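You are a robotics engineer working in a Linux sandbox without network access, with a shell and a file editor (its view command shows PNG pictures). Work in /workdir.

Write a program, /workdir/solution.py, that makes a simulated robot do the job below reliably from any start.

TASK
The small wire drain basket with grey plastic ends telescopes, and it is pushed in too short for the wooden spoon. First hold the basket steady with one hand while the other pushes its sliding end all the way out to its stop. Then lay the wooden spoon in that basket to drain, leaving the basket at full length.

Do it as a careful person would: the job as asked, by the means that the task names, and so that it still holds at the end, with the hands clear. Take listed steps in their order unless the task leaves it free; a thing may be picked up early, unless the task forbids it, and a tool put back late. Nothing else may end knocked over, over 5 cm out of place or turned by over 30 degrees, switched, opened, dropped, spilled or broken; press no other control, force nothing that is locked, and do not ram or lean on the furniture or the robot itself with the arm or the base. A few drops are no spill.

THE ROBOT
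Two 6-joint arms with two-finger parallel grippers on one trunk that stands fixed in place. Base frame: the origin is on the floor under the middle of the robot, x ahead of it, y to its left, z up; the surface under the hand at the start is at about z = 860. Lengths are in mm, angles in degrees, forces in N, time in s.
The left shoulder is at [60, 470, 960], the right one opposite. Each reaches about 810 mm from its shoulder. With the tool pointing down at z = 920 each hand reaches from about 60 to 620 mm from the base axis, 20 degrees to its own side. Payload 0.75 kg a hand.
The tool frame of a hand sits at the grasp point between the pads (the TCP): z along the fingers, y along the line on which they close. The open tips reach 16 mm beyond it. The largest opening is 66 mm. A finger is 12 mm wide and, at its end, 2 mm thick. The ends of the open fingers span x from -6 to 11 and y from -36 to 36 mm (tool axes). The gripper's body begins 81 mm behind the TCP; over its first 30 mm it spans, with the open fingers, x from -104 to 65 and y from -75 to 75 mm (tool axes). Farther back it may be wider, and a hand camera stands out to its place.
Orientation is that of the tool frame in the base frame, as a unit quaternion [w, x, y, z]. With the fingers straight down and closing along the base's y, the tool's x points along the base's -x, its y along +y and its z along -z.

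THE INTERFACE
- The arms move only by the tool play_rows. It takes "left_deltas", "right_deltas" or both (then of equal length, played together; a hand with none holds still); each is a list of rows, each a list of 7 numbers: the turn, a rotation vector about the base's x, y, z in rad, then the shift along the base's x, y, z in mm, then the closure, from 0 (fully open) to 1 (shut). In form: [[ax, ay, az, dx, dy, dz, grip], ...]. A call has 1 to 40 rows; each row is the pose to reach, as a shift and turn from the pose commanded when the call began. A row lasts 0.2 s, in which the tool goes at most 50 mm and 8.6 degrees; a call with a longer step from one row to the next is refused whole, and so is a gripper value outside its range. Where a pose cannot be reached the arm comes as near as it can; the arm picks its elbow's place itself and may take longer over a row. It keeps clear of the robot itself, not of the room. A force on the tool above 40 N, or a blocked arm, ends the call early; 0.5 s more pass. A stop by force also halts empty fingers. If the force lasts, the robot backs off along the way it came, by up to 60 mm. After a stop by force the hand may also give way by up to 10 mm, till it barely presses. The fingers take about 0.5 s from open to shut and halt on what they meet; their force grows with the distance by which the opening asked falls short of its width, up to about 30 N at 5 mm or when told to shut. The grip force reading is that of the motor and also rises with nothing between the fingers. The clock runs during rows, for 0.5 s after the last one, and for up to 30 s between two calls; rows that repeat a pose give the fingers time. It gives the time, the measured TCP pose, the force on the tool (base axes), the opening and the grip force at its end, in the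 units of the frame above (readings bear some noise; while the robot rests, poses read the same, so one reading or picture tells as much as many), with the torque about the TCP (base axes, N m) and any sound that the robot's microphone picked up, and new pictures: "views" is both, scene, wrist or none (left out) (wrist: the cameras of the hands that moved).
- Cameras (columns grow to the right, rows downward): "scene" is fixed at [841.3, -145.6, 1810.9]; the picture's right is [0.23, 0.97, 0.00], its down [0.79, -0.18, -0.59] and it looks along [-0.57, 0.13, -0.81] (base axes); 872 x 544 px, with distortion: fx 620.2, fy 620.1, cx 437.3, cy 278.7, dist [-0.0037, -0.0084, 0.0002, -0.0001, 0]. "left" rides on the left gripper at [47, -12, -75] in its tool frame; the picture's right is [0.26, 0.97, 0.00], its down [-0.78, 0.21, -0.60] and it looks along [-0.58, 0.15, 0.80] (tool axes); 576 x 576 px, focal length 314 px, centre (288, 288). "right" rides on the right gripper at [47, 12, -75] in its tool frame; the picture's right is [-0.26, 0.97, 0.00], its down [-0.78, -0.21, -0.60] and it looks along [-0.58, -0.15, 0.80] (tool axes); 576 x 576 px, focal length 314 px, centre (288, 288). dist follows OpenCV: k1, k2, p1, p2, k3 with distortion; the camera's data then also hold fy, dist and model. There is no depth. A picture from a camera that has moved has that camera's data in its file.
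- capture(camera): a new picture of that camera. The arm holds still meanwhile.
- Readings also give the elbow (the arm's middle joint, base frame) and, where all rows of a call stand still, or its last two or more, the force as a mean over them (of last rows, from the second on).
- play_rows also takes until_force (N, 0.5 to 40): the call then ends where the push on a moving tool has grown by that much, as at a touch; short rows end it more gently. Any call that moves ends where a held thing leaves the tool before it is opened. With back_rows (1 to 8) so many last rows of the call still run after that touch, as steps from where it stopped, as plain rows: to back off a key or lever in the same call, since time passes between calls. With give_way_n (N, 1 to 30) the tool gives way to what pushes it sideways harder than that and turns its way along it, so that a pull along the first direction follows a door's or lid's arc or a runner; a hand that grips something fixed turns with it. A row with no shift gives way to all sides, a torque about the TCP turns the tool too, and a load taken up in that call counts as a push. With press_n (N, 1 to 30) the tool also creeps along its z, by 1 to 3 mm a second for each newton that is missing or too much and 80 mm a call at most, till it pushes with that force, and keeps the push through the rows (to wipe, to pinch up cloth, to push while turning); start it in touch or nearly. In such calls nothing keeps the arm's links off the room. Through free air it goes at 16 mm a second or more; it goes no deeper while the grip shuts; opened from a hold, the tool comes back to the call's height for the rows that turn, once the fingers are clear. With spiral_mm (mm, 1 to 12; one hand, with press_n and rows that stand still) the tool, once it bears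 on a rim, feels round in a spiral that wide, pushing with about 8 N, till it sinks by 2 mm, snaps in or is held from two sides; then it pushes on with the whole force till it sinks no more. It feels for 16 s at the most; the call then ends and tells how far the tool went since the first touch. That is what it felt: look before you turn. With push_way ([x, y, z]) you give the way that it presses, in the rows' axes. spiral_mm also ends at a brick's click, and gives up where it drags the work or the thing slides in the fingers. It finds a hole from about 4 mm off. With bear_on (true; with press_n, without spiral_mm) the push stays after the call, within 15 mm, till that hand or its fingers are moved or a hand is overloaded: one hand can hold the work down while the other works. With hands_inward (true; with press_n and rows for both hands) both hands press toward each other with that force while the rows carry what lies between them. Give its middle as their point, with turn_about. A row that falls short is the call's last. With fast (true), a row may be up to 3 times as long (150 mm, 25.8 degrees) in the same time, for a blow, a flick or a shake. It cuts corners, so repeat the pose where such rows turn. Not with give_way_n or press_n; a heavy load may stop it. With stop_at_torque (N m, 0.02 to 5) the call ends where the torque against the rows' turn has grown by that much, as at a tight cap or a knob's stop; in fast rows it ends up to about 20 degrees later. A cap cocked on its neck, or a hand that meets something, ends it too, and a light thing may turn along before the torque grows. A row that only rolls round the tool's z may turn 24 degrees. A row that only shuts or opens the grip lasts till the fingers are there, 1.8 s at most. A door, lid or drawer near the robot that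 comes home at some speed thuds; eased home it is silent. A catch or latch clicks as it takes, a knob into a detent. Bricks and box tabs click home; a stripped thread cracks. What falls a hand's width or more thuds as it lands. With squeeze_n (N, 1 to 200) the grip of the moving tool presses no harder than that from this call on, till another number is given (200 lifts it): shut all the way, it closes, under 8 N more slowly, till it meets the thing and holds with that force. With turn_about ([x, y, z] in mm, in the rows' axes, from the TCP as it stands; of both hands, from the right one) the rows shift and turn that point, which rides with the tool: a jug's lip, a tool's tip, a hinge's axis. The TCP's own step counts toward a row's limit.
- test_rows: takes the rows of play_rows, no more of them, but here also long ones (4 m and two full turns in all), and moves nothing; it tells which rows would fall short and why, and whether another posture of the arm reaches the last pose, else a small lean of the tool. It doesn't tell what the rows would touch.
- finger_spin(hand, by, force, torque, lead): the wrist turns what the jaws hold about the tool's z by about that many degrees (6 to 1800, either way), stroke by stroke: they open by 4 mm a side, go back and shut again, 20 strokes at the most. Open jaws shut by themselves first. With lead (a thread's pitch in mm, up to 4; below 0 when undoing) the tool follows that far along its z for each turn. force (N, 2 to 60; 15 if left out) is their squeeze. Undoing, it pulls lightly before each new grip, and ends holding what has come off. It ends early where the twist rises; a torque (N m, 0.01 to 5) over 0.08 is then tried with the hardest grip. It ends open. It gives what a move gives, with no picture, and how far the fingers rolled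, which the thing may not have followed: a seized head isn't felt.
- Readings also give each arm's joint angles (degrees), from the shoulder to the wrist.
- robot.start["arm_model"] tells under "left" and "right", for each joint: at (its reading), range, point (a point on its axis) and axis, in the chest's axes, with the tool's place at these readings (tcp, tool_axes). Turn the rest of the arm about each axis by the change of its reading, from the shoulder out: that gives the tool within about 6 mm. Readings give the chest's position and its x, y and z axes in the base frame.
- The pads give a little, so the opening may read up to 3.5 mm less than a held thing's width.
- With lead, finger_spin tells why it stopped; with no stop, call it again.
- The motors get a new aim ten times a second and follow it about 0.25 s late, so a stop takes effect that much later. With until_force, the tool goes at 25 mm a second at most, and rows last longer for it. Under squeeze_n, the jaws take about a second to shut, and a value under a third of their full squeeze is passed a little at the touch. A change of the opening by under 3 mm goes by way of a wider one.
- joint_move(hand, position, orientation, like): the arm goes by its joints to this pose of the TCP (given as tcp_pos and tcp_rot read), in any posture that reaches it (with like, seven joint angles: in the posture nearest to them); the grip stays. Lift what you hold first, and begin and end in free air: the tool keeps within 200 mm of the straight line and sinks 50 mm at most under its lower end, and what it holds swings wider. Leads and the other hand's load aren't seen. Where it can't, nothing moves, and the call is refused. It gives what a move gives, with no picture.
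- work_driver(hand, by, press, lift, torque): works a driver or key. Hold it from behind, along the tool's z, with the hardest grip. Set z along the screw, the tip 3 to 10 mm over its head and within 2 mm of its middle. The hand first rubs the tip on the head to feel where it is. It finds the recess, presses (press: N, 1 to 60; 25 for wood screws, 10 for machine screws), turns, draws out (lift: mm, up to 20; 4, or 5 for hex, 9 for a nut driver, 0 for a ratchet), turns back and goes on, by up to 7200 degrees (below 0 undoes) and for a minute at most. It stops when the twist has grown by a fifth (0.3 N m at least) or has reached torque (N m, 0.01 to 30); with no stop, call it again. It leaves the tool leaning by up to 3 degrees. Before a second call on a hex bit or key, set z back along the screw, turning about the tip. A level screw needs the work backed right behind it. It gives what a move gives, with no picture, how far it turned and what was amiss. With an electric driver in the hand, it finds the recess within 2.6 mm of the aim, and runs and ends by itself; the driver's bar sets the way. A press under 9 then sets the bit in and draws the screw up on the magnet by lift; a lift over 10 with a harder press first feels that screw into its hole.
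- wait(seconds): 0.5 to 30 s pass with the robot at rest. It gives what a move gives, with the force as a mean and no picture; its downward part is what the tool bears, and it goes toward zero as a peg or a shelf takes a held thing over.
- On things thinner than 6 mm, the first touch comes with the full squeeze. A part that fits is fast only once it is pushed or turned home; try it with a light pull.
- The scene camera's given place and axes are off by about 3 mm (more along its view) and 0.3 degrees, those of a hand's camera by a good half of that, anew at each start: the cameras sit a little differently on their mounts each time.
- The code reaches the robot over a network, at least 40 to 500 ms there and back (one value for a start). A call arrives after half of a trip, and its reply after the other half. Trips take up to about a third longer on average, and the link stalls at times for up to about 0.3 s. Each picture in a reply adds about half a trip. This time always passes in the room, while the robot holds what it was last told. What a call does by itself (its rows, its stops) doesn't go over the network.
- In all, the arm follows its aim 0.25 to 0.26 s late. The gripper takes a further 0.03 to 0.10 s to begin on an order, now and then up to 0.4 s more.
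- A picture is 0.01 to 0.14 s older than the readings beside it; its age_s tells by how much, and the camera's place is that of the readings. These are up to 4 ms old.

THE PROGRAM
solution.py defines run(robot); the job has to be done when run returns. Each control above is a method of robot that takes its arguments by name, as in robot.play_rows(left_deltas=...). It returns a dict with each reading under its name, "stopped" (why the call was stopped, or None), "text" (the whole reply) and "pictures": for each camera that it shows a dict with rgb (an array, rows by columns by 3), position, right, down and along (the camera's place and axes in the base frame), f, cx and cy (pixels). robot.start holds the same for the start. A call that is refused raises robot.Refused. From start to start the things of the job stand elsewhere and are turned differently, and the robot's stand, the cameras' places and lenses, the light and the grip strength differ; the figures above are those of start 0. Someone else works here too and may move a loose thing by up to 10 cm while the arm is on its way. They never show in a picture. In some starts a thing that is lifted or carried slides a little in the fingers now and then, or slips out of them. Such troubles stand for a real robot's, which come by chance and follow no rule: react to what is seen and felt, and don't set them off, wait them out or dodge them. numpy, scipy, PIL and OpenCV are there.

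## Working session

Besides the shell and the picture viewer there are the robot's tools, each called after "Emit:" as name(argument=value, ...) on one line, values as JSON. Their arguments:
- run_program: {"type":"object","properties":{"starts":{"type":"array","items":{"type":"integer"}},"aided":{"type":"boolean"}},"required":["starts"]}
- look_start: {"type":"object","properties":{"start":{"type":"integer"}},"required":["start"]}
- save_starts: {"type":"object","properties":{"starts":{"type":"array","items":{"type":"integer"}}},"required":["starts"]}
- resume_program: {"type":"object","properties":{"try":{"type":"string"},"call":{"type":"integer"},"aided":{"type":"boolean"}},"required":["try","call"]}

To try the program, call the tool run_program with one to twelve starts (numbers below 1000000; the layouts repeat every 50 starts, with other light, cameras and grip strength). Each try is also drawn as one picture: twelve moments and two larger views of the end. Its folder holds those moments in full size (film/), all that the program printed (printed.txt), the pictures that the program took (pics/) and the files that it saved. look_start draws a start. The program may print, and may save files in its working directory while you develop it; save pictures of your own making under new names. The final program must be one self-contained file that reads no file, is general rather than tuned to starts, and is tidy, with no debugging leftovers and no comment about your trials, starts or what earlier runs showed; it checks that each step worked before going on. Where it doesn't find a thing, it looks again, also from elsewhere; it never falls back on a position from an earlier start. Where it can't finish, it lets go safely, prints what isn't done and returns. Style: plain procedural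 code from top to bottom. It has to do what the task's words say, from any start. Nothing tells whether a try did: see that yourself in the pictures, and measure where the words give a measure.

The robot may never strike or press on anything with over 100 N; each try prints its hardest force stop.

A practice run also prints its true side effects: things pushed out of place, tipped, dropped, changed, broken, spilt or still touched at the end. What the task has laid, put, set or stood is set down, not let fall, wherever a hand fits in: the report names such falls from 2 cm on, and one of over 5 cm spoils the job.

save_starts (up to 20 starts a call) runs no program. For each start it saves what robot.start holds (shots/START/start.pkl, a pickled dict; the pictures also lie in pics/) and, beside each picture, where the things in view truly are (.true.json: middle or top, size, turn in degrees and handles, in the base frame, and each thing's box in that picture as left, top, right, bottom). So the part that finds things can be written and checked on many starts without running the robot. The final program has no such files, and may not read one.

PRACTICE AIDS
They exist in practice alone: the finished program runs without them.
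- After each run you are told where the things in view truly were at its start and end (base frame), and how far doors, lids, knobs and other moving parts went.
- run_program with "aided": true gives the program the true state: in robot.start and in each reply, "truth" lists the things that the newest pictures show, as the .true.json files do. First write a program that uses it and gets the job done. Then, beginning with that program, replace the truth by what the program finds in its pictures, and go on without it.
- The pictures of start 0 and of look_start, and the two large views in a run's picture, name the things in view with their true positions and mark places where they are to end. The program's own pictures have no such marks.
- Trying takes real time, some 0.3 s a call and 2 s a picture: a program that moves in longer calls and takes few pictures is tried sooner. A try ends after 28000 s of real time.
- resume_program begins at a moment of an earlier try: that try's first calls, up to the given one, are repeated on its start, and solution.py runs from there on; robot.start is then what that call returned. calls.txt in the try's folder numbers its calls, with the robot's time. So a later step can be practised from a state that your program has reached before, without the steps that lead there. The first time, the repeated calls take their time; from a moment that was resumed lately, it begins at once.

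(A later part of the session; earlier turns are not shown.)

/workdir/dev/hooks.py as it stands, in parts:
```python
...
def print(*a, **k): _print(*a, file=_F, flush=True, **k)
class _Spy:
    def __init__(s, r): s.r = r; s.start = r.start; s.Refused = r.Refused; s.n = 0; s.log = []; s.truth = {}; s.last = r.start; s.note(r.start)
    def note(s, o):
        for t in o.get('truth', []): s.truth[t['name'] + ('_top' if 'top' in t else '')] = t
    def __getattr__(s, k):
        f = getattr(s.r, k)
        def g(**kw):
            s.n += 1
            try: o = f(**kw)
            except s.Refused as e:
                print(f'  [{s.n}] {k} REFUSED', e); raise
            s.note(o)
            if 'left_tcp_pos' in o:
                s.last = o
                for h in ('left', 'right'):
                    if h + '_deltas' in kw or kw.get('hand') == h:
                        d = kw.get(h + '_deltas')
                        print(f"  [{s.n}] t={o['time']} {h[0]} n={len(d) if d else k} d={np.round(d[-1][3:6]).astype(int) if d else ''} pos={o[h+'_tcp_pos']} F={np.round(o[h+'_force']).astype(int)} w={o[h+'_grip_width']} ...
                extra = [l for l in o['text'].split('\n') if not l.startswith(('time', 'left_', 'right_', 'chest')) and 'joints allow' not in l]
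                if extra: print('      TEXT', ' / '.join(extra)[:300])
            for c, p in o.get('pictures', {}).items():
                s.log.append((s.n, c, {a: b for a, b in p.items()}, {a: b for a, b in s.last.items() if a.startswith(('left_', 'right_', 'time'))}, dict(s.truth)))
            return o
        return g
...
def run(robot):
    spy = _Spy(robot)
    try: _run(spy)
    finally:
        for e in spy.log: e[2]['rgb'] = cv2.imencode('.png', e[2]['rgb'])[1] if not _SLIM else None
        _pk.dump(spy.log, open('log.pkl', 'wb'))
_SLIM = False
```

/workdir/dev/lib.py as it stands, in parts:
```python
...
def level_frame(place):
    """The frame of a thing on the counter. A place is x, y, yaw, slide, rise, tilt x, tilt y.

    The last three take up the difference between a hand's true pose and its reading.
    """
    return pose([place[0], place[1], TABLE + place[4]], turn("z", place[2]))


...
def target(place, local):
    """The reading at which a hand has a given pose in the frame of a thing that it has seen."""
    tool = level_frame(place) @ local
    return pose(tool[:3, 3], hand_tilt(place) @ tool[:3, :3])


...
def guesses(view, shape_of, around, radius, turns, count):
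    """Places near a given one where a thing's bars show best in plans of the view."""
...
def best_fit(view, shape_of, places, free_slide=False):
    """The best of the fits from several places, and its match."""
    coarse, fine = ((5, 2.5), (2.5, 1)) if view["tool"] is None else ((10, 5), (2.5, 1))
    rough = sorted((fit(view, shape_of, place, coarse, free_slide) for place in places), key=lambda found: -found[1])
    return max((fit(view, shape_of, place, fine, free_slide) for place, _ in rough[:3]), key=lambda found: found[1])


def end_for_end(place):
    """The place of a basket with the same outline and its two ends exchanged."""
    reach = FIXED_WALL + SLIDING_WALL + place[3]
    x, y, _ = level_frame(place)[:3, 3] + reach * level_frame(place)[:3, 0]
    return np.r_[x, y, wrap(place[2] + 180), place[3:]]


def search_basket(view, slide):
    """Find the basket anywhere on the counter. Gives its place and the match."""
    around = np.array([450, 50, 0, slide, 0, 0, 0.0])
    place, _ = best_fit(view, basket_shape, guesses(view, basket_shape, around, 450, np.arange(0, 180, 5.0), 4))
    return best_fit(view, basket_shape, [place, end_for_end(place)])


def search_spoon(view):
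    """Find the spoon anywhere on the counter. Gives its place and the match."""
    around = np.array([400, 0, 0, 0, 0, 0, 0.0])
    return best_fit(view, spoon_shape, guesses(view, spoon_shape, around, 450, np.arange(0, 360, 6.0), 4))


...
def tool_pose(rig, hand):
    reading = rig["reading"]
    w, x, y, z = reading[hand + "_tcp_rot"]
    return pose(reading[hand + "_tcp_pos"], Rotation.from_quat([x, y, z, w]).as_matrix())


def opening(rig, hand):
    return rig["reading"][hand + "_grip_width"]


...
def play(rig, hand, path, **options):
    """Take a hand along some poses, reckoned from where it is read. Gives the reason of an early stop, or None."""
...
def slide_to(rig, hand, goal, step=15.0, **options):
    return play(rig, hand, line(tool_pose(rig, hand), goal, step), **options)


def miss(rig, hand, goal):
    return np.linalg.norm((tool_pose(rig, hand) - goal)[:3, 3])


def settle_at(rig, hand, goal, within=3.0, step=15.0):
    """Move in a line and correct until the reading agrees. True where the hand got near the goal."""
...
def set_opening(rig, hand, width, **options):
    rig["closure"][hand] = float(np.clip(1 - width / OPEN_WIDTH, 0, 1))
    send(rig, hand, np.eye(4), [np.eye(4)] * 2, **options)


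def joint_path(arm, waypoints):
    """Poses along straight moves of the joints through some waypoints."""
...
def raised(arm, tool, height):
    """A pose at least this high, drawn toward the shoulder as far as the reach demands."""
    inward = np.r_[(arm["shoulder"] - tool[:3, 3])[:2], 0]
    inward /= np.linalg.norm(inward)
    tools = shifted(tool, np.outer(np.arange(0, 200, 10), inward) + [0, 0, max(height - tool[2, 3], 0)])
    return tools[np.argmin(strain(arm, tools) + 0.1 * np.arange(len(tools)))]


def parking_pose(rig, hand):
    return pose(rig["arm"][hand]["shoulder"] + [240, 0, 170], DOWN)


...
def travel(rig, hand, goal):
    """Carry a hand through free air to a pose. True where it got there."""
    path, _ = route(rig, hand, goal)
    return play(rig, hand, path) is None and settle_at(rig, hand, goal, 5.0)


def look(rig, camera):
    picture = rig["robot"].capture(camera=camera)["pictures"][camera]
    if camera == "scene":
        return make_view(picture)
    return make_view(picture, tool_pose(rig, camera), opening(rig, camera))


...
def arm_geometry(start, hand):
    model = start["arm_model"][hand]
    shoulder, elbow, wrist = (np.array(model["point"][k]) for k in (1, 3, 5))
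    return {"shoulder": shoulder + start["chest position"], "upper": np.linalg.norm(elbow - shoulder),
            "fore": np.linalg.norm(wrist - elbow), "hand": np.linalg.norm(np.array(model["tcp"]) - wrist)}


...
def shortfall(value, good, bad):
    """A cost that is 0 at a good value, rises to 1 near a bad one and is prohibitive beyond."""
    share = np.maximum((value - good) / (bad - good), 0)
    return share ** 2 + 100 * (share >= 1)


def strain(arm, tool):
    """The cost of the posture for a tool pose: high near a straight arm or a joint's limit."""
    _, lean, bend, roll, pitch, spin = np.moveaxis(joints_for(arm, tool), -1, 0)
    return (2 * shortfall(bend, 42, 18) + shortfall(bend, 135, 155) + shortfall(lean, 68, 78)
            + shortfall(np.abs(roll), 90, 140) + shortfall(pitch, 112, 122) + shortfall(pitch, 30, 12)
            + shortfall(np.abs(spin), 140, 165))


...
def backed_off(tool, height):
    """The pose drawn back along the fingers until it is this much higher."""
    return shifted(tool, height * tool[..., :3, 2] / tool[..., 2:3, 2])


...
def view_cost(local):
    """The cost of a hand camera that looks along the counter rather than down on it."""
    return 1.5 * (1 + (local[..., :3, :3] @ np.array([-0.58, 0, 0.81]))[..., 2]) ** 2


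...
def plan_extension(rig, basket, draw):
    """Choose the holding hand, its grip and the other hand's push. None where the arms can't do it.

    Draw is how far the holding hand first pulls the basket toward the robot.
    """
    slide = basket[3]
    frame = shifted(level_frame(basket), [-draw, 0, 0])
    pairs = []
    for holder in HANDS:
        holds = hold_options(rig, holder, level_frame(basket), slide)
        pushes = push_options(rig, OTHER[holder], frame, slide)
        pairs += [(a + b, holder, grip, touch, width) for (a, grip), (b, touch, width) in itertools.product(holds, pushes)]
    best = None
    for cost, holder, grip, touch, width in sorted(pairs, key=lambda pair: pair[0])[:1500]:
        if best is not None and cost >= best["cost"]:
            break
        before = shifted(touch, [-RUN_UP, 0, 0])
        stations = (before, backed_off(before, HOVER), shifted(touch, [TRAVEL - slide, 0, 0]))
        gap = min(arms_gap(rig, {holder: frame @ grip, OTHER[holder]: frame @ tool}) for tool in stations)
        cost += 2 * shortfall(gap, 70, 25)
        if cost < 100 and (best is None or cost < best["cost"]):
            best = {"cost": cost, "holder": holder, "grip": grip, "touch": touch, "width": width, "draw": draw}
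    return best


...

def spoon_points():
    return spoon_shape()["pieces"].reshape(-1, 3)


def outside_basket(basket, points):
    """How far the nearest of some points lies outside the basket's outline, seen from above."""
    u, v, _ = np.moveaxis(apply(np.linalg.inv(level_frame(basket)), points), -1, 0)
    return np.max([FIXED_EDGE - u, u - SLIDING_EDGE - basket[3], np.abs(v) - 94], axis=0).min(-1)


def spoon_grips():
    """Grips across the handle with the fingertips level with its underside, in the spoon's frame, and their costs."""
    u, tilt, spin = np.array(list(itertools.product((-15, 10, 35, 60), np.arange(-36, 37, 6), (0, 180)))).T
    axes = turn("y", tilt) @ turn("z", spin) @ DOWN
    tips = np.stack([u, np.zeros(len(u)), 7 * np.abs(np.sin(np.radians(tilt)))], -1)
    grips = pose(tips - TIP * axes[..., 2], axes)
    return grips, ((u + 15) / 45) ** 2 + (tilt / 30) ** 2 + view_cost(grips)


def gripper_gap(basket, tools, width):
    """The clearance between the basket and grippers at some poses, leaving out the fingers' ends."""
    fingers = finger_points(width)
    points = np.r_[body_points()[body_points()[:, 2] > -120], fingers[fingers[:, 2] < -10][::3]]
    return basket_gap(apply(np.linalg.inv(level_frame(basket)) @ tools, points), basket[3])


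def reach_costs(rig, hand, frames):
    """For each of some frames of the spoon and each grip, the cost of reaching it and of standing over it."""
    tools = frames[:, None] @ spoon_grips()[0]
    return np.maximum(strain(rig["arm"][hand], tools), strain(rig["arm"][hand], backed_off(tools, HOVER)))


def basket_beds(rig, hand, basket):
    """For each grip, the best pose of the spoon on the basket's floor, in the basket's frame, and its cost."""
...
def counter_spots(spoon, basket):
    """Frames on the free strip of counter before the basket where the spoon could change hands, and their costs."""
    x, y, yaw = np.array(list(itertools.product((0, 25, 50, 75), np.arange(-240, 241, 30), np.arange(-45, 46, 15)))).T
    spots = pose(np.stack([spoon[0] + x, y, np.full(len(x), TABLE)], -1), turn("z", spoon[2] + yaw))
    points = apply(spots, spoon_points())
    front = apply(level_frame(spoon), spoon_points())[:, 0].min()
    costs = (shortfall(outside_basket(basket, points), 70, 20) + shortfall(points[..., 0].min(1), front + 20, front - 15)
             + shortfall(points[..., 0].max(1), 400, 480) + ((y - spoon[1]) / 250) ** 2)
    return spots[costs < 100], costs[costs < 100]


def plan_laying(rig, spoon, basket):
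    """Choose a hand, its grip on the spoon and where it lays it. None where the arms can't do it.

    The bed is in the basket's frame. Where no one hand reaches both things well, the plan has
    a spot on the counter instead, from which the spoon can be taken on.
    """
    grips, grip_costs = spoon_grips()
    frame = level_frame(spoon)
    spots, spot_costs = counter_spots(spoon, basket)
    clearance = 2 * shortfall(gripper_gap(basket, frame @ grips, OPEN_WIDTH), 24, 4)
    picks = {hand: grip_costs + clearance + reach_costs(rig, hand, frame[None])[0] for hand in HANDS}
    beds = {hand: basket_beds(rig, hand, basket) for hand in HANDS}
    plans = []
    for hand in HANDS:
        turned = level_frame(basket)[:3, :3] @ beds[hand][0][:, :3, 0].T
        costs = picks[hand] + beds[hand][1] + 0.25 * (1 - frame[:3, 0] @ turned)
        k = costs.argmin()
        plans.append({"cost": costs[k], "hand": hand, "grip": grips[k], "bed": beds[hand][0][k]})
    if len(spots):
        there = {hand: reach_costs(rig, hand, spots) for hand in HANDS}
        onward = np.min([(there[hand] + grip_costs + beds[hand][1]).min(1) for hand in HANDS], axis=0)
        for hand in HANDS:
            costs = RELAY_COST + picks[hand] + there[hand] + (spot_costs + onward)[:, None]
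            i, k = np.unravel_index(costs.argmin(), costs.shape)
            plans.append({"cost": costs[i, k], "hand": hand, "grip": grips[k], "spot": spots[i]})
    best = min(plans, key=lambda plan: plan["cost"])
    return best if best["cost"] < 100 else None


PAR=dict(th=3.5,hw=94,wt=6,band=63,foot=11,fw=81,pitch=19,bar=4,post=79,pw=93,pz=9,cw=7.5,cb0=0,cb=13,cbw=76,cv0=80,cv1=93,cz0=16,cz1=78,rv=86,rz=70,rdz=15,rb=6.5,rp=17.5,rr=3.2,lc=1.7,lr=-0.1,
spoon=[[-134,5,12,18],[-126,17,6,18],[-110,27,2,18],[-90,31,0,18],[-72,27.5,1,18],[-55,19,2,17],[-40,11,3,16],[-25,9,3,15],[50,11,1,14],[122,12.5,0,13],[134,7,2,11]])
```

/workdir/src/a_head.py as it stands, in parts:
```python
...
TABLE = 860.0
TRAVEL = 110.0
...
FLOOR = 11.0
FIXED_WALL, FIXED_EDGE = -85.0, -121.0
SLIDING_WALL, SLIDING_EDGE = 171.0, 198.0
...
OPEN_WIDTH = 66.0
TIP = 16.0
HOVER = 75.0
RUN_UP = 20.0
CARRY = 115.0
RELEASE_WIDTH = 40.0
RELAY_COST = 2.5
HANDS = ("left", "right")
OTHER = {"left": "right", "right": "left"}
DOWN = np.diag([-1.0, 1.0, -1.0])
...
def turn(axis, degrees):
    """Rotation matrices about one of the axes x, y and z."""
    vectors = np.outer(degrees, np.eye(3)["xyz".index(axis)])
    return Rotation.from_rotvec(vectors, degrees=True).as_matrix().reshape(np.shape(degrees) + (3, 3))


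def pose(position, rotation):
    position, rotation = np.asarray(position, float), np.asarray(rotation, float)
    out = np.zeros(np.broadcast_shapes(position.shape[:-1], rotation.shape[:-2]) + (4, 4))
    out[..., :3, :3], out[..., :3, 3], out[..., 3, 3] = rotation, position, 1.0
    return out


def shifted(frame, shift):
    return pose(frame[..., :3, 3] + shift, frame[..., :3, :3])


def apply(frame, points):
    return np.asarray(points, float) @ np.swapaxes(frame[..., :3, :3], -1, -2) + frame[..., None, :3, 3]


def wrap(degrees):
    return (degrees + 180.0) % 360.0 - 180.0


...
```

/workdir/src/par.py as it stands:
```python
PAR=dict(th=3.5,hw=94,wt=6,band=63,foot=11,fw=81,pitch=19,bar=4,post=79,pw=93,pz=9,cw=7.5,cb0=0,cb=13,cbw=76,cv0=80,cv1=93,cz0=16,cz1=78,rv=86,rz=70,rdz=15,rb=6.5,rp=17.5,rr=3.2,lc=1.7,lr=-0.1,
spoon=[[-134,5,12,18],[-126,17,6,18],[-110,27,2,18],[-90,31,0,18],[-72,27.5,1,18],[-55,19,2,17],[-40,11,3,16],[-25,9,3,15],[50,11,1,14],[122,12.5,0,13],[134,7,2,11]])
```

View /workdir/dev/m0.png

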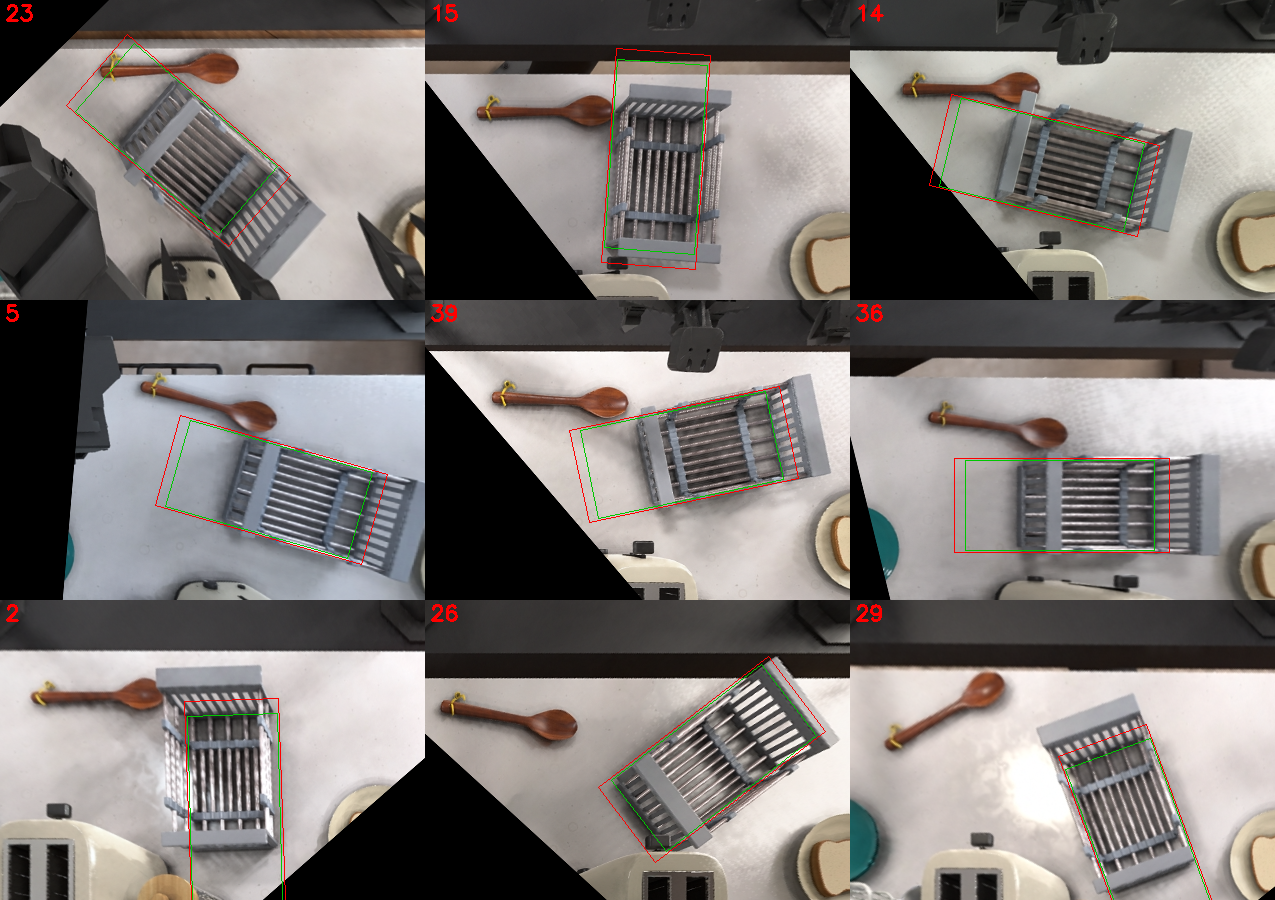

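```bash
cd /workdir; python - <<'E'
s=open('src/e_plan2.py').read()
old=s[s.index('def spoon_grips'):s.index('def gripper_gap')]
new='''def spoon_grips():
    """Grips across the handle with the fingertips level with its underside, in the spoon's frame, and their costs."""
    u, tilt, side, spin = np.array(list(itertools.product((-15, 10, 35, 60), np.arange(-36, 37, 6), (-12, 0, 12), (0, 180)))).T
    axes = turn("y", tilt) @ turn("x", side) @ turn("z", spin) @ DOWN
    tips = np.stack([u, np.zeros(len(u)), 7 * np.abs(np.sin(np.radians(tilt))) + np.abs(side) / 3], -1)
    grips = pose(tips - TIP * axes[..., 2], axes)
    return grips, ((u + 15) / 45) ** 2 + (tilt / 30) ** 2 + (side / 12) ** 2 + view_cost(grips)


'''
s=s.replace(old,new)
s=s.replace('frame @ grips, OPEN_WIDTH)','frame @ grips, PICK_WIDTH)')
old=s[s.index('def plan_laying'):]
new='''def plan_laying(rig, spoon, basket):
    """Choose a hand, its grip on the spoon and where it lays it. None where the arms can't do it.

    The bed is in the basket's frame. While the basket is short, or where no one hand reaches
    both things well, the plan has a spot on the counter instead, from which the spoon can be taken on.
    """
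    grips, grip_costs = spoon_grips()
    frame, long_basket = level_frame(spoon), extended(basket)
    spots, spot_costs = counter_spots(spoon, long_basket)
    clearance = 2 * shortfall(gripper_gap(basket, frame @ grips, PICK_WIDTH), 24, 4)
    picks = {hand: grip_costs + clearance + reach_costs(rig, hand, frame[None])[0] for hand in HANDS}
    beds = {hand: basket_beds(rig, hand, long_basket) for hand in HANDS}
    plans = []
    if basket[3] >= FULL:
        for hand in HANDS:
            turned = level_frame(basket)[:3, :3] @ beds[hand][0][:, :3, 0].T
            costs = picks[hand] + beds[hand][1] + 0.25 * (1 - frame[:3, 0] @ turned)
            k = costs.argmin()
            plans.append({"cost": costs[k], "hand": hand, "grip": grips[k], "bed": beds[hand][0][k]})
    if len(spots):
        there = {hand: reach_costs(rig, hand, spots) for hand in HANDS}
        onward = np.min([(there[hand] + grip_costs + beds[hand][1]).min(1) for hand in HANDS], axis=0)
        for hand in HANDS:
            costs = RELAY_COST + picks[hand] + there[hand] + (spot_costs + onward)[:, None]
            i, k = np.unravel_index(costs.argmin(), costs.shape)
            plans.append({"cost": costs[i, k], "hand": hand, "grip": grips[k], "spot": spots[i]})
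    return cheapest(plans)


'''
s=s.replace(old,new)
s=s.replace('shortfall(outside_basket(basket, points), 70, 20)','2 * shortfall(outside_basket(basket, points), 80, 25)')
s=s.replace('def spoon_points():','''def extended(basket):
    return np.r_[basket[:3], TRAVEL, basket[4:]]


def spoon_points():''')
open('src/e_plan2.py','w').write(s)
s=open('src/a_head.py').read()
s=s.replace('RELEASE_WIDTH = 40.0','PICK_WIDTH, RELEASE_WIDTH = 50.0, 40.0\nFULL = 105.0')
open('src/a_head.py','w').write(s)
s=open('src/d_plan.py').read()
s=s.replace('def strain(','''def cheapest(plans):
    return min((plan for plan in plans if plan is not None and plan["cost"] < 100), key=lambda plan: plan["cost"], default=None)


def strain(''')
s=s.replace('pairs += [(a + b, holder, grip, touch, width) for (a, grip), (b, touch, width) in itertools.product(holds, pushes)]','''pairs += [(a + b + draw / 10, holder, grip, touch, width)
                  for (a, grip), (b, touch, width) in itertools.product(holds, pushes)]''')
open('src/d_plan.py','w').write(s)
E
cat > src/f_job.py <<'E'
# ---------------------------------------------------------------- looking and approaching

def views_of_counter(rig):
    """The scene camera's view and then, if more are asked for, each hand's from over the counter."""
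    yield look(rig, "scene")
    for hand in HANDS:
        travel(rig, hand, shifted(parking_pose(rig, hand), [-20, -0.62 * rig["arm"][hand]["shoulder"][1], 0]))
        view = look(rig, hand)
        withdraw(rig, hand)
        yield view


def find_basket(rig, last):
    """The basket's place and slide, or None. The last place only tells which end is which."""
    for view in views_of_counter(rig):
        for slides in ([0.0] if last is None else [last[3]], [0.0, 55.0, TRAVEL]):
            place, match = search_basket(view, slides, last)
            note('find_basket', place, match)
            if match > LEAST_MATCH:
                return np.r_[place[:4], 0, 0, 0]
    return None


def find_spoon(rig, basket):
    for view in views_of_counter(rig):
        place, match = search_spoon(view)
        note('find_spoon', place, match)
        if match > LEAST_MATCH:
            inside = outside_basket(basket, level_frame(place)[None, :3, 3]) < -15
            return np.r_[place[:3], 0, FLOOR * inside, 0, 0]
    return None


def locate(rig, hand, shape_of, place):
    """Where a hand's camera sees a thing that is expected at a place, or None."""
    view = look(rig, hand)
    found, match = best_fit(view, shape_of, [place])
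    note('locate', hand, shape_of.__name__, found, match)
    if match < GOOD_MATCH or np.linalg.norm((found - place)[:2]) > 20:
        found, match = best_fit(view, shape_of, [place, *guesses(view, shape_of, place, 130, np.arange(-40, 41, 5.0), 4)])
        note('  again', found, match)
    return found if match > LEAST_MATCH else None


def approach(rig, hand, shape_of, place, local, heights):
    """Come down toward a pose in a thing's frame, looking at each of some heights and centring there.

    Gives the thing's place as this hand sees it, or None where it is lost or has been moved.
    """
    planned, heights = place, list(heights)
    for _ in range(len(heights) + 4):
        if not travel(rig, hand, target(place, backed_off(local, heights[0]))):
            return None
        seen = locate(rig, hand, shape_of, place)
        if seen is None or abs(wrap(seen[2] - planned[2])) > 15 or np.linalg.norm((seen - planned)[:2]) > 45:
            return None
        place = seen
        error = (target(place, backed_off(local, heights[0])) - tool_pose(rig, hand))[:2, 3]
        if np.linalg.norm(error) < max(10, 0.25 * heights[0]):
            heights.pop(0)
        if not heights:
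            return place
    return None


def touch_down(rig, hand, goal):
    """Lower a hand in small steps over a pose until it is held up by what lies below."""
    settle_at(rig, hand, shifted(goal, [0, 0, 14]), step=8)
    for _ in range(8):
        height = tool_pose(rig, hand)[2, 3]
        stopped = slide_to(rig, hand, shifted(goal, [0, 0, height - 5 - goal[2, 3]]), 3)
        note('  touch', (tool_pose(rig, hand) - goal)[:3, 3], rig["reading"][hand + "_force"])
        if stopped or height - tool_pose(rig, hand)[2, 3] < 2:
            return True
    return False


def withdraw(rig, hand):
    """Draw a hand back along its fingers, open it and park it."""
    tool = tool_pose(rig, hand)
    if tool[2, 3] < TABLE + 125:
        slide_to(rig, hand, backed_off(tool, TABLE + 135 - tool[2, 3]), 12)
    if rig["closure"][hand] > 0:
        set_opening(rig, hand, OPEN_WIDTH)
    if miss(rig, hand, parking_pose(rig, hand)) > 25:
        travel(rig, hand, parking_pose(rig, hand))


# ---------------------------------------------------------------- extending the basket

def take_hold(rig, plan, basket):
    """Grip the rim of the fixed end. True where the fingers have it."""
    hand = plan["holder"]
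    place = approach(rig, hand, basket_shape, basket, plan["grip"], (HOVER + 35, HOVER - 10, 35))
    if place is None or not settle_at(rig, hand, target(place, plan["grip"]), step=8):
        return False
    set_opening(rig, hand, 0, squeeze_n=20)
    if not 18 < opening(rig, hand) < 44:
        return False
    if plan["draw"]:
        rig["drawn"] += plan["draw"]
        settle_at(rig, hand, shifted(tool_pose(rig, hand), [-plan["draw"], 0, 0]), step=4)
    return True


def push_to_stop(rig, plan, basket):
    """Push the sliding end out from inside. True where the hands stopped moving apart at the full length."""
    holder, hand = plan["holder"], OTHER[plan["holder"]]
    before = shifted(plan["touch"], [-RUN_UP, 0, 0])
    place = approach(rig, hand, basket_shape, basket - np.eye(7)[0] * plan["draw"], before, (HOVER + 35, HOVER - 10))
    if place is None:
        return False
    set_opening(rig, hand, plan["width"])
    if not settle_at(rig, hand, target(place, before), step=8):
        return False
    along, touch, held = level_frame(place)[:3, 0], target(place, plan["touch"]), tool_pose(rig, holder)
    way = TRAVEL - place[3]

    def advance(which, start):
        return (tool_pose(rig, which) - start)[:3, 3] @ along

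    at_stop = False
    for share in (0.4, 1.0):
        slide_to(rig, hand, shifted(touch, share * (way - 8) * along), 6)
    for _ in range(8):
        spread = advance(hand, touch) - advance(holder, held)
        stopped = slide_to(rig, hand, shifted(touch, (advance(hand, touch) + 6) * along), 3)
        gain = advance(hand, touch) - advance(holder, held) - spread
        note('  push', spread + gain - way, gain, advance(holder, held))
        if stopped or (gain < 2.5 and spread > way - 12):
            at_stop = True
            break
    slide_to(rig, hand, shifted(tool_pose(rig, hand), [0, 0, 10] - 18 * along), 6)
    return at_stop


def extend_basket(rig, basket):
    """Hold the basket with one hand while the other pushes its end out. True where the stop was felt."""
    plan = cheapest(plan_extension(rig, basket, draw) for draw in (0, 15, 30) if rig["drawn"] + draw <= 30)
    if plan is None:
        return False
    note('extend', plan['holder'], plan['cost'], plan['width'], plan['draw'])
    holder = plan["holder"]
    at_stop = take_hold(rig, plan, basket) and push_to_stop(rig, plan, basket)
    withdraw(rig, OTHER[holder])
    set_opening(rig, holder, OPEN_WIDTH)
    withdraw(rig, holder)
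    return at_stop


# ---------------------------------------------------------------- moving the spoon

def holds_spoon(rig, hand):
    return 6 < opening(rig, hand) < 34


def pick_up(rig, plan, spoon, basket):
    """Grip the spoon's handle and lift it clear. True where it is in the fingers."""
    hand = plan["hand"]
    set_opening(rig, hand, PICK_WIDTH, squeeze_n=200)
    place = approach(rig, hand, spoon_shape, spoon, plan["grip"], (HOVER + 45, HOVER, 40))
    if place is None or not touch_down(rig, hand, target(place, plan["grip"])):
        return False
    slide_to(rig, hand, shifted(tool_pose(rig, hand), [0, 0, 0]))
    set_opening(rig, hand, 0)
    note('gripped', opening(rig, hand))
    if not holds_spoon(rig, hand):
        return False
    lifted = raised(rig["arm"][hand], tool_pose(rig, hand), TABLE + CARRY + TIP)
    slide_to(rig, hand, lifted, 10)
    note('lifted', opening(rig, hand))
    look(rig, hand)
    return holds_spoon(rig, hand)


def carry(rig, hand, goal):
    """Carry the spoon over the basket's rim to a pose, turning it on the first half of the way."""
    arm, start = rig["arm"][hand], tool_pose(rig, hand)
    halfway = pose((start + goal)[:3, 3] / 2, goal[:3, :3])
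    waypoints = [start, *(raised(arm, tool, TABLE + CARRY + TIP + 25) for tool in (start, halfway, goal)), goal]
    return play(rig, hand, joint_path(arm, waypoints)) is None and settle_at(rig, hand, goal, 5.0)


def lay_in_basket(rig, plan, basket):
    """Lower the held spoon until it rests on the basket's floor. True where it does."""
    hand, local = plan["hand"], plan["bed"] @ plan["grip"]
    above = shifted(local, [0, 0, CARRY - FLOOR])
    if not carry(rig, hand, target(basket, above)):
        return False
    place = approach(rig, hand, basket_shape, basket, above, (0,))
    if place is None or not holds_spoon(rig, hand):
        return False
    return touch_down(rig, hand, target(place, local))


def move_spoon(rig, plan, spoon, basket):
    hand = plan["hand"]
    note('move', hand, plan['cost'], 'bed' in plan, plan['grip'][:3, 3], plan['grip'][:3, 2], plan.get('bed', plan.get('spot'))[:3, 3])
    if pick_up(rig, plan, spoon, basket):
        if "bed" in plan:
            lay_in_basket(rig, plan, basket)
        elif carry(rig, hand, shifted(plan["spot"] @ plan["grip"], [0, 0, 60])):
            touch_down(rig, hand, plan["spot"] @ plan["grip"])
    set_opening(rig, hand, RELEASE_WIDTH)
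    note('released')
    withdraw(rig, hand)


def lies_in(spoon, basket):
    u, v, _ = apply(np.linalg.inv(level_frame(basket)) @ level_frame(spoon), spoon_points()).T
    return u.min() > FIXED_WALL - 10 and u.max() < SLIDING_WALL + basket[3] + 10 and np.abs(v).max() < 90


# ---------------------------------------------------------------- the job

def do_job(rig):
    """Look, do the next step that is due, and look again. Gives what is left undone, or None."""
    basket, at_stop = None, False
    for hand in HANDS:
        withdraw(rig, hand)
    for _ in range(10):
        basket = find_basket(rig, basket)
        if basket is None:
            return "the basket was not found."
        spoon = find_spoon(rig, basket)
        if not at_stop or basket[3] < FULL:
            in_the_way = spoon is not None and outside_basket(extended(basket), apply(level_frame(spoon), spoon_points())) < 12
            plan = plan_laying(rig, spoon, basket) if in_the_way and basket[3] < FULL else None
            if plan is not None:
                move_spoon(rig, plan, spoon, basket)
            else:
                at_stop = extend_basket(rig, basket)
                basket = extended(basket) if at_stop else basket
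        elif spoon is None:
            return "the spoon was not found."
        elif lies_in(spoon, basket):
            return None
        else:
            plan = plan_laying(rig, spoon, basket)
            if plan is None:
                return "the spoon is out of reach."
            move_spoon(rig, plan, spoon, basket)
    return "out of attempts."


def run(robot):
    rig = {"robot": robot, "reading": robot.start, "drawn": 0,
           "arm": {hand: arm_geometry(robot.start, hand) for hand in HANDS},
           "senses": {hand: np.ones(6) for hand in HANDS}, "closure": {hand: 0.0 for hand in HANDS}}
    undone = do_job(rig)
    print("Done." if undone is None else "Not done: " + undone)
E
python - <<'E'
s=open('/workdir/src/b_see.py').read()
old=s[s.index('def search_basket'):s.index('def search_spoon')]
new='''def search_basket(view, slides, last):
    """Find the basket anywhere on the counter, trying some slides. Gives its place and the match."""
    places = [place for slide in slides
              for place in guesses(view, basket_shape, np.array([450, 50, 0, slide, 0, 0, 0]), 450, np.arange(0, 180, 5.0), 4)]
    place, _ = best_fit(view, basket_shape, places, True)
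    ways = [way for way in (place, end_for_end(place)) if last is None or abs(wrap(way[2] - last[2])) <= 90]
    return best_fit(view, basket_shape, ways, True)


'''
open('/workdir/src/b_see.py','w').write(s.replace(old,new))
s=open('/workdir/src/a_head.py').read()
s=s.replace('FULL = 105.0','FULL = 105.0\nLEAST_MATCH, GOOD_MATCH = 0.5, 0.65')
open('/workdir/src/a_head.py','w').write(s)
s=open('/workdir/dev/hooks.py').read()
s=s.replace("class _Spy:","""_spy = None
def _f(a):
    if isinstance(a, (np.ndarray, list)): return '[' + ' '.join(f'{x:.1f}' for x in a) + ']'
    return f'{a:.2f}' if isinstance(a, float) else str(a)
def note(*a):
    t = _spy.truth; x = ''
    if 'drain basket' in t and 'drain basket sliding end' in t and 'wooden spoon' in t:
        b, p = t['drain basket'], t['wooden spoon']
        x = f" | B{b['centre'][0]:.0f},{b['centre'][1]:.0f},{b['yaw']:.0f},{t['drain basket sliding end']['now']:.0f} S{p['centre'][0]:.0f},{p['centre'][1]:.0f},{p['centre'][2]:.0f},{p['yaw']:.0f},{p['tilt']}"
    print(*map(_f, a), x if x != _spy.lastx else ''); _spy.lastx = x
    if a[0] in ('locate', '  again', 'find_basket', 'find_spoon'): _spy.notes.append((len(_spy.log) - 1, a))
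class _Spy:
    lastx = ''; notes = []""")
s=s.replace("    spy = _Spy(robot)\n","    global _spy\n    spy = _spy = _Spy(robot)\n")
s=s.replace("        _pk.dump(spy.log, open('log.pkl', 'wb'))","        _pk.dump(spy.log, open('log.pkl', 'wb')); _pk.dump(spy.notes, open('notes.pkl', 'wb'))")
open('/workdir/dev/hooks.py','w').write(s)
E
cat > dev/mk.sh <<'E'
cd /workdir; cat src/[a-z]_*.py src/par.py > dev/lib.py; echo 'def note(*a): pass' >> dev/lib.py; cat dev/lib.py dev/hooks.py > solution.py
E
cat > dev/sum.sh <<'E'
for d in "$@"; do echo "== $d"; grep -v '^  \[' $d/debug.txt | sed 's/\.0 / /g; s/\.0\]/]/g; s/_shape//' | cut -c1-170; done
E
sh dev/mk.sh; python -c "import solution"; rm -f debug.txt
```

```text
(no output)
```

Emit:
run_program(starts=[0,23], aided=true)

```text
start 0: the program ran to its end; ended at 237 s after 95 calls; force stops 0; side effects: none; picture: runs/007_start0/film.png
truly, at the start (base frame, mm): drain basket middle [451.0, 157.0, 900.0], turned 104.0 degrees; drain basket sliding end middle [427.0, 253.0, 894.0], slid to -0.0 (shut 0.0, open 110.0); wooden spoon middle [246.0, -112.0, 869.0], turned -85.0 degrees; drain basket top [441.0, 198.0, 871.0], turned 104.0 degrees; small plate middle [547.0, -400.0, 876.0], turned -160.0 degrees; small plate middle [548.0, -400.0, 870.0], turned 180.0 degrees; slice of bread middle [580.0, 466.0, 873.0]; bread plate middle [580.0, 465.0, 870.0], turned 180.0 degrees
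truly, at the end (base frame, mm): drain basket middle [451.0, 161.0, 900.0], turned 103.0 degrees; drain basket sliding end middle [403.0, 364.0, 894.0], slid to 110.0 (shut 0.0, open 110.0); wooden spoon middle [424.0, 265.0, 876.0], turned -76.0 degrees; drain basket top [441.0, 202.0, 871.0], turned 103.0 degrees; small plate middle [547.0, -400.0, 876.0], turned -160.0 degrees; small plate middle [548.0, -400.0, 870.0], turned 180.0 degrees; slice of bread middle [580.0, 466.0, 873.0]; bread plate middle [580.0, 465.0, 870.0], turned 180.0 degrees; dishcloth middle [534.0, 631.0, 863.0]
truly, parts that move: drain basket sliding end slides from 0 (shut) to 110 (open) mm: -0 at the start, -0.2 to 110 on the way, 110 at the end; toaster lever slides from 0 (shut) to 76 (open) mm: -0 at the start, -0 to -0 on the way, -0 at the end; tea drawer slides from 0 (shut) to 420 (open) mm: 0 at the start, 0 to 0 on the way, 0 at the end; toaster browning dial turns from 0 (shut) to 250 (open) degrees: 100 at the start, 100 to 100 on the way, 100 at the end

start 23: the program ran to its end; ended at 474 s after 158 calls; force stops 1, the hardest at 47 N; side effects: none; picture: runs/007_start23/film.png
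truly, at the start (base frame, mm): drain basket middle [442.0, 27.0, 900.0], turned -131.0 degrees; drain basket sliding end middle [378.0, -48.0, 894.0], slid to -0.0 (shut 0.0, open 110.0); wooden spoon middle [232.0, -66.0, 869.0], turned -87.0 degrees; drain basket top [415.0, -5.0, 871.0], turned -131.0 degrees; toaster browning dial middle [602.0, -60.0, 898.0], turned to 100.0 degrees (shut 0.0, open 250.0); toaster cancel button middle [605.0, 0.0, 898.0], slid to -0.0 (shut 0.0, open 2.0); small plate middle [547.0, -400.0, 876.0], turned -160.0 degrees; small plate middle [548.0, -400.0, 870.0], turned 180.0 degrees; toaster lever middle [711.0, -30.0, 986.0], slid to -0.0 (shut 0.0, open 76.0); mug middle [710.0, -175.0, 907.0], turned 0.0 degrees
truly, at the end (base frame, mm): drain basket middle [437.0, 24.0, 900.0], turned -132.0 degrees; drain basket sliding end middle [296.0, -131.0, 894.0], slid to 110.0 (shut 0.0, open 110.0); wooden spoon middle [275.0, 196.0, 869.0], turned -99.0 degrees; drain basket top [408.0, -7.0, 871.0], turned -132.0 degrees; small plate middle [547.0, -400.0, 876.0], turned -160.0 degrees; small plate middle [548.0, -400.0, 870.0], turned 180.0 degrees; slice of bread middle [580.0, 466.0, 873.0]; bread plate middle [580.0, 465.0, 870.0], turned 180.0 degrees; dishcloth middle [534.0, 631.0, 863.0]
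truly, parts that move: drain basket sliding end slides from 0 (shut) to 110 (open) mm: -0 at the start, -0 to 110 on the way, 110 at the end; toaster browning dial turns from 0 (shut) to 250 (open) degrees: 100 at the start, 100 to 100 on the way, 100 at the end; toaster cancel button slides from 0 (shut) to 2 (open) mm: -0 at the start, -0 to -0 on the way, -0 at the end; toaster lever slides from 0 (shut) to 76 (open) mm: -0 at the start, -0 to -0 on the way, -0 at the end; tea drawer slides from 0 (shut) to 420 (open) mm: 0 at the start, 0 to 0 on the way, 0 at the end
```

```bash
cd /workdir; sh dev/sum.sh runs/007_start0; sh dev/sum.sh runs/007_start23 | head -70
```

```text
== runs/007_start0
find_basket [450.8 157.7 104.1 0.1 0 0 0] 0.89  | B451,157,104,-0 S246,-112,869,-85,0
find_spoon [251.9 -109.2 -84.6 0 0 0 0] 0.90 
extend right 1.14 0 0 
locate right basket [442.9 165.7 104.9 0.1 0.7 1.5 -1.9] 0.82 
locate right basket [440.9 166.1 104.7 0.1 0.4 1.7 -2.5] 0.78 
locate right basket [441 166.1 104.6 0.1 1.4 1.5 -2.4] 0.78 
locate left basket [459.1 163.7 105.1 0.1 -0.6 1.5 2.7] 0.77 
locate left basket [455.5 163.4 105 0.1 -2.4 1.5 1.4] 0.69 
  push -5.35 5.76 3.80  | B449,160,104,106 S246,-112,869,-85,0
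  push -1.79 3.56 5.20  | B447,161,104,110 S246,-112,869,-85,0
  push -1.50 0.28 9.43  | B444,165,103,110 S246,-112,869,-85,0
find_basket [448.8 162 103.2 109.6 0 0 0] 0.84  | B449,161,103,110 S246,-112,869,-85,0
find_spoon [251.9 -109.2 -84.6 0 0 0 0] 0.90 
move left 0.35 True [-18.3 0 17.1] [0.2 0 -1] [98 0 11] 
locate left spoon [278.2 -107.1 -85.5 0 -27.6 0.8 7.5] 0.88 
  again [299.4 -107.3 -85.4 0 -20.3 0.5 15.7] 0.89 
released 
find_basket [448.8 162.1 103.3 109.6 0 0 0] 0.84 
find_spoon [252 -109.2 -84.6 0 0 0 0] 0.90 
move left 0.35 True [-18.3 0 17.1] [0.2 0 -1] [98 0 11] 
locate left spoon [274.6 -107.2 -85.4 0 -27.1 1 6.3] 0.88 
  again [274.6 -107.2 -85.4 0 -27.1 1 6.3] 0.88 
locate left spoon [242.8 -109.9 -85.8 0 -13.2 2.8 -9.2] 0.77 
  again [242.8 -109.9 -85.8 0 -13.2 2.8 -9.2] 0.77 
locate left spoon [271 -109.8 -85.5 0 -24 1.6 4.4] 0.84 
  again [270.3 -108.1 -84.9 0 -16.1 3.1 5.6] 0.84 
locate left spoon [247.9 -108.1 -85.8 0 -14.5 3.4 -5] 0.79 
  again [247.9 -108.1 -85.8 0 -14.5 3.4 -5] 0.79 
locate left spoon [262.4 -110.1 -84.9 0 -17.4 5.6 1.8] 0.82 
locate left spoon [267.5 -108.2 -85.1 0 -15.4 4.6 11.2] 0.77 
  touch [1.1 -0 18] [12.1 -22.3 11.2] 
gripped 17.20  | B449,161,103,110 S252,-112,869,-86,1
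lifted 16.70  | B449,161,103,110 S227,-54,961,-86,9
locate left basket [449.5 169.1 103 109.6 -8.9 -2.1 2] 0.75  | B449,161,103,110 S421,259,983,-77,6
  touch [-0.3 0.3 11.3] [-5.2 1.7 6.3]  | B449,161,103,110 S422,266,881,-76,4
  touch [0.7 -0.4 8] [3.2 -0.3 8.1]  | B449,161,103,110 S423,266,878,-76,2
  touch [1 -0.6 7.3] [-4.3 3.6 14.4]  | B449,161,103,110 S423,266,877,-76,2
released  | B451,161,103,110 S424,265,876,-76,1
find_basket [450.6 162 103.3 109.5 0 0 0] 0.79 
find_spoon [424.6 270.7 -76 0 0 0 0] 0.90 
Done.
== runs/007_start23
find_basket [436.3 22 -130.9 -1.8 0 0 0] 0.82  | B442,27,-131,-0 S232,-66,869,-87,0
find_spoon [230.9 -68.9 -87.4 0 0 0 0] 0.91 
move right 8.49 False [64.9 0 17.4] [-0.3 0 -1] [230.9 120 860] 
locate right spoon [264.1 -76.2 -86.9 0 -27.2 4.9 9.3] 0.84 
  again [264.1 -76.2 -86.9 0 -27.2 4.9 9.3] 0.84 
locate right spoon [247 -69.2 -87.8 0 -34.8 3.8 6.8] 0.76 
locate right spoon [248.1 -69.1 -87.1 0 -18.9 2 12.3] 0.69 
locate right spoon [239.7 -69.2 -87 0 -17.7 1 9.5] 0.69 
      TEXT stops so far: 1, the hardest at 47 N / stopped in row 1 (right hand): the force on the tool passed its limit at 47 N (the readings are from after the stop); th
      TEXT stops so far: 1, the hardest at 47 N
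  touch [2.2 1.1 21.1] [-8.4 -12.1 2.3] 
      TEXT stops so far: 1, the hardest at 47 N
      TEXT stops so far: 1, the hardest at 47 N
gripped 19.10  | B442,27,-131,-0 S235,-66,869,-85,1
      TEXT stops so far: 1, the hardest at 47 N
lifted 18.60  | B442,27,-131,-0 S230,-72,951,-82,23
      TEXT stops so far: 1, the hardest at 47 N
      TEXT stops so far: 1, the hardest at 47 N
      TEXT stops so far: 1, the hardest at 47 N
      TEXT stops so far: 1, the hardest at 47 N
  touch [0.7 -1.6 6.7] [-0.4 -2.9 5.2]  | B442,27,-131,-0 S228,119,870,-102,1
      TEXT stops so far: 1, the hardest at 47 N
  touch [0.7 1.3 4.8] [4.3 10.5 12.9]  | B442,27,-131,-0 S228,122,869,-102,0
      TEXT stops so far: 1, the hardest at 47 N
released  | B442,27,-131,-0 S229,123,869,-102,0
      TEXT stops so far: 1, the hardest at 47 N
      TEXT stops so far: 1, the hardest at 47 N
      TEXT stops so far: 1, the hardest at 47 N
      TEXT stops so far: 1, the hardest at 47 N
find_basket [436.1 22 -131 -1.7 0 0 0] 0.83 
find_spoon [227.3 117.5 -102.3 0 0 0 0] 0.87 
extend left 1.00 0 0 
      TEXT stops so far: 1, the hardest at 47 N
      TEXT stops so far: 1, the hardest at 47 N
locate left basket [443.4 26.8 -131.2 -1.7 -4.5 -0.1 -1.7] 0.78 
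      TEXT stops so far: 1, the hardest at 47 N
      TEXT stops so far: 1, the hardest at 47 N
      TEXT stops so far: 1, the hardest at 47 N
locate left basket [443 27 -131.8 -1.7 -6.6 -1.2 -1.8] 0.67 
      TEXT stops so far: 1, the hardest at 47 N
      TEXT stops so far: 1, the hardest at 47 N
locate left basket [443.1 25.5 -132 -1.7 -5.8 -0.8 -1.7] 0.59 
  again [443.1 25.5 -132 -1.7 -5.8 -0.8 -1.7] 0.59 
      TEXT stops so far: 1, the hardest at 47 N
      TEXT stops so far: 1, the hardest at 47 N
      TEXT stops so far: 1, the hardest at 47 N
      TEXT stops so far: 1, the hardest at 47 N
locate right basket [449.3 29.7 -133.8 -1.7 0.5 -2.7 -0.5] 0.73  | B444,30,-131,0 S229,123,869,-102,0
      TEXT stops so far: 1, the hardest at 47 N
      TEXT stops so far: 1, the hardest at 47 N
locate right basket [437.3 47 -133.4 -1.7 2.7 -5.6 0.1] 0.65 
  again [449.9 28.2 -133.5 -1.7 -1.3 -2.1 0.1] 0.69 
      TEXT stops so far: 1, the hardest at 47 N
      TEXT stops so far: 1, the hardest at 47 N
      TEXT stops so far: 1, the hardest at 47 N
      TEXT stops so far: 1, the hardest at 47 N
      TEXT stops so far: 1, the hardest at 47 N
  push -7.61 5.39 4.68  | B440,26,-132,101 S229,123,869,-102,0
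      TEXT stops so far: 1, the hardest at 47 N
  push -3.53 4.07 4.82  | B440,26,-132,104 S229,123,869,-102,0
      TEXT stops so far: 1, the hardest at 47 N
  push 1.34 4.87 5.04  | B439,26,-132,110 S229,123,869,-102,0
      TEXT stops so far: 1, the hardest at 47 N
  push 1.94 0.61 9.43  | B436,23,-132,110 S229,123,869,-102,0
      TEXT stops so far: 1, the hardest at 47 N
      TEXT stops so far: 1, the hardest at 47 N
      TEXT stops so far: 1, the hardest at 47 N
      TEXT stops so far: 1, the hardest at 47 N
      TEXT stops so far: 1, the hardest at 47 N
```

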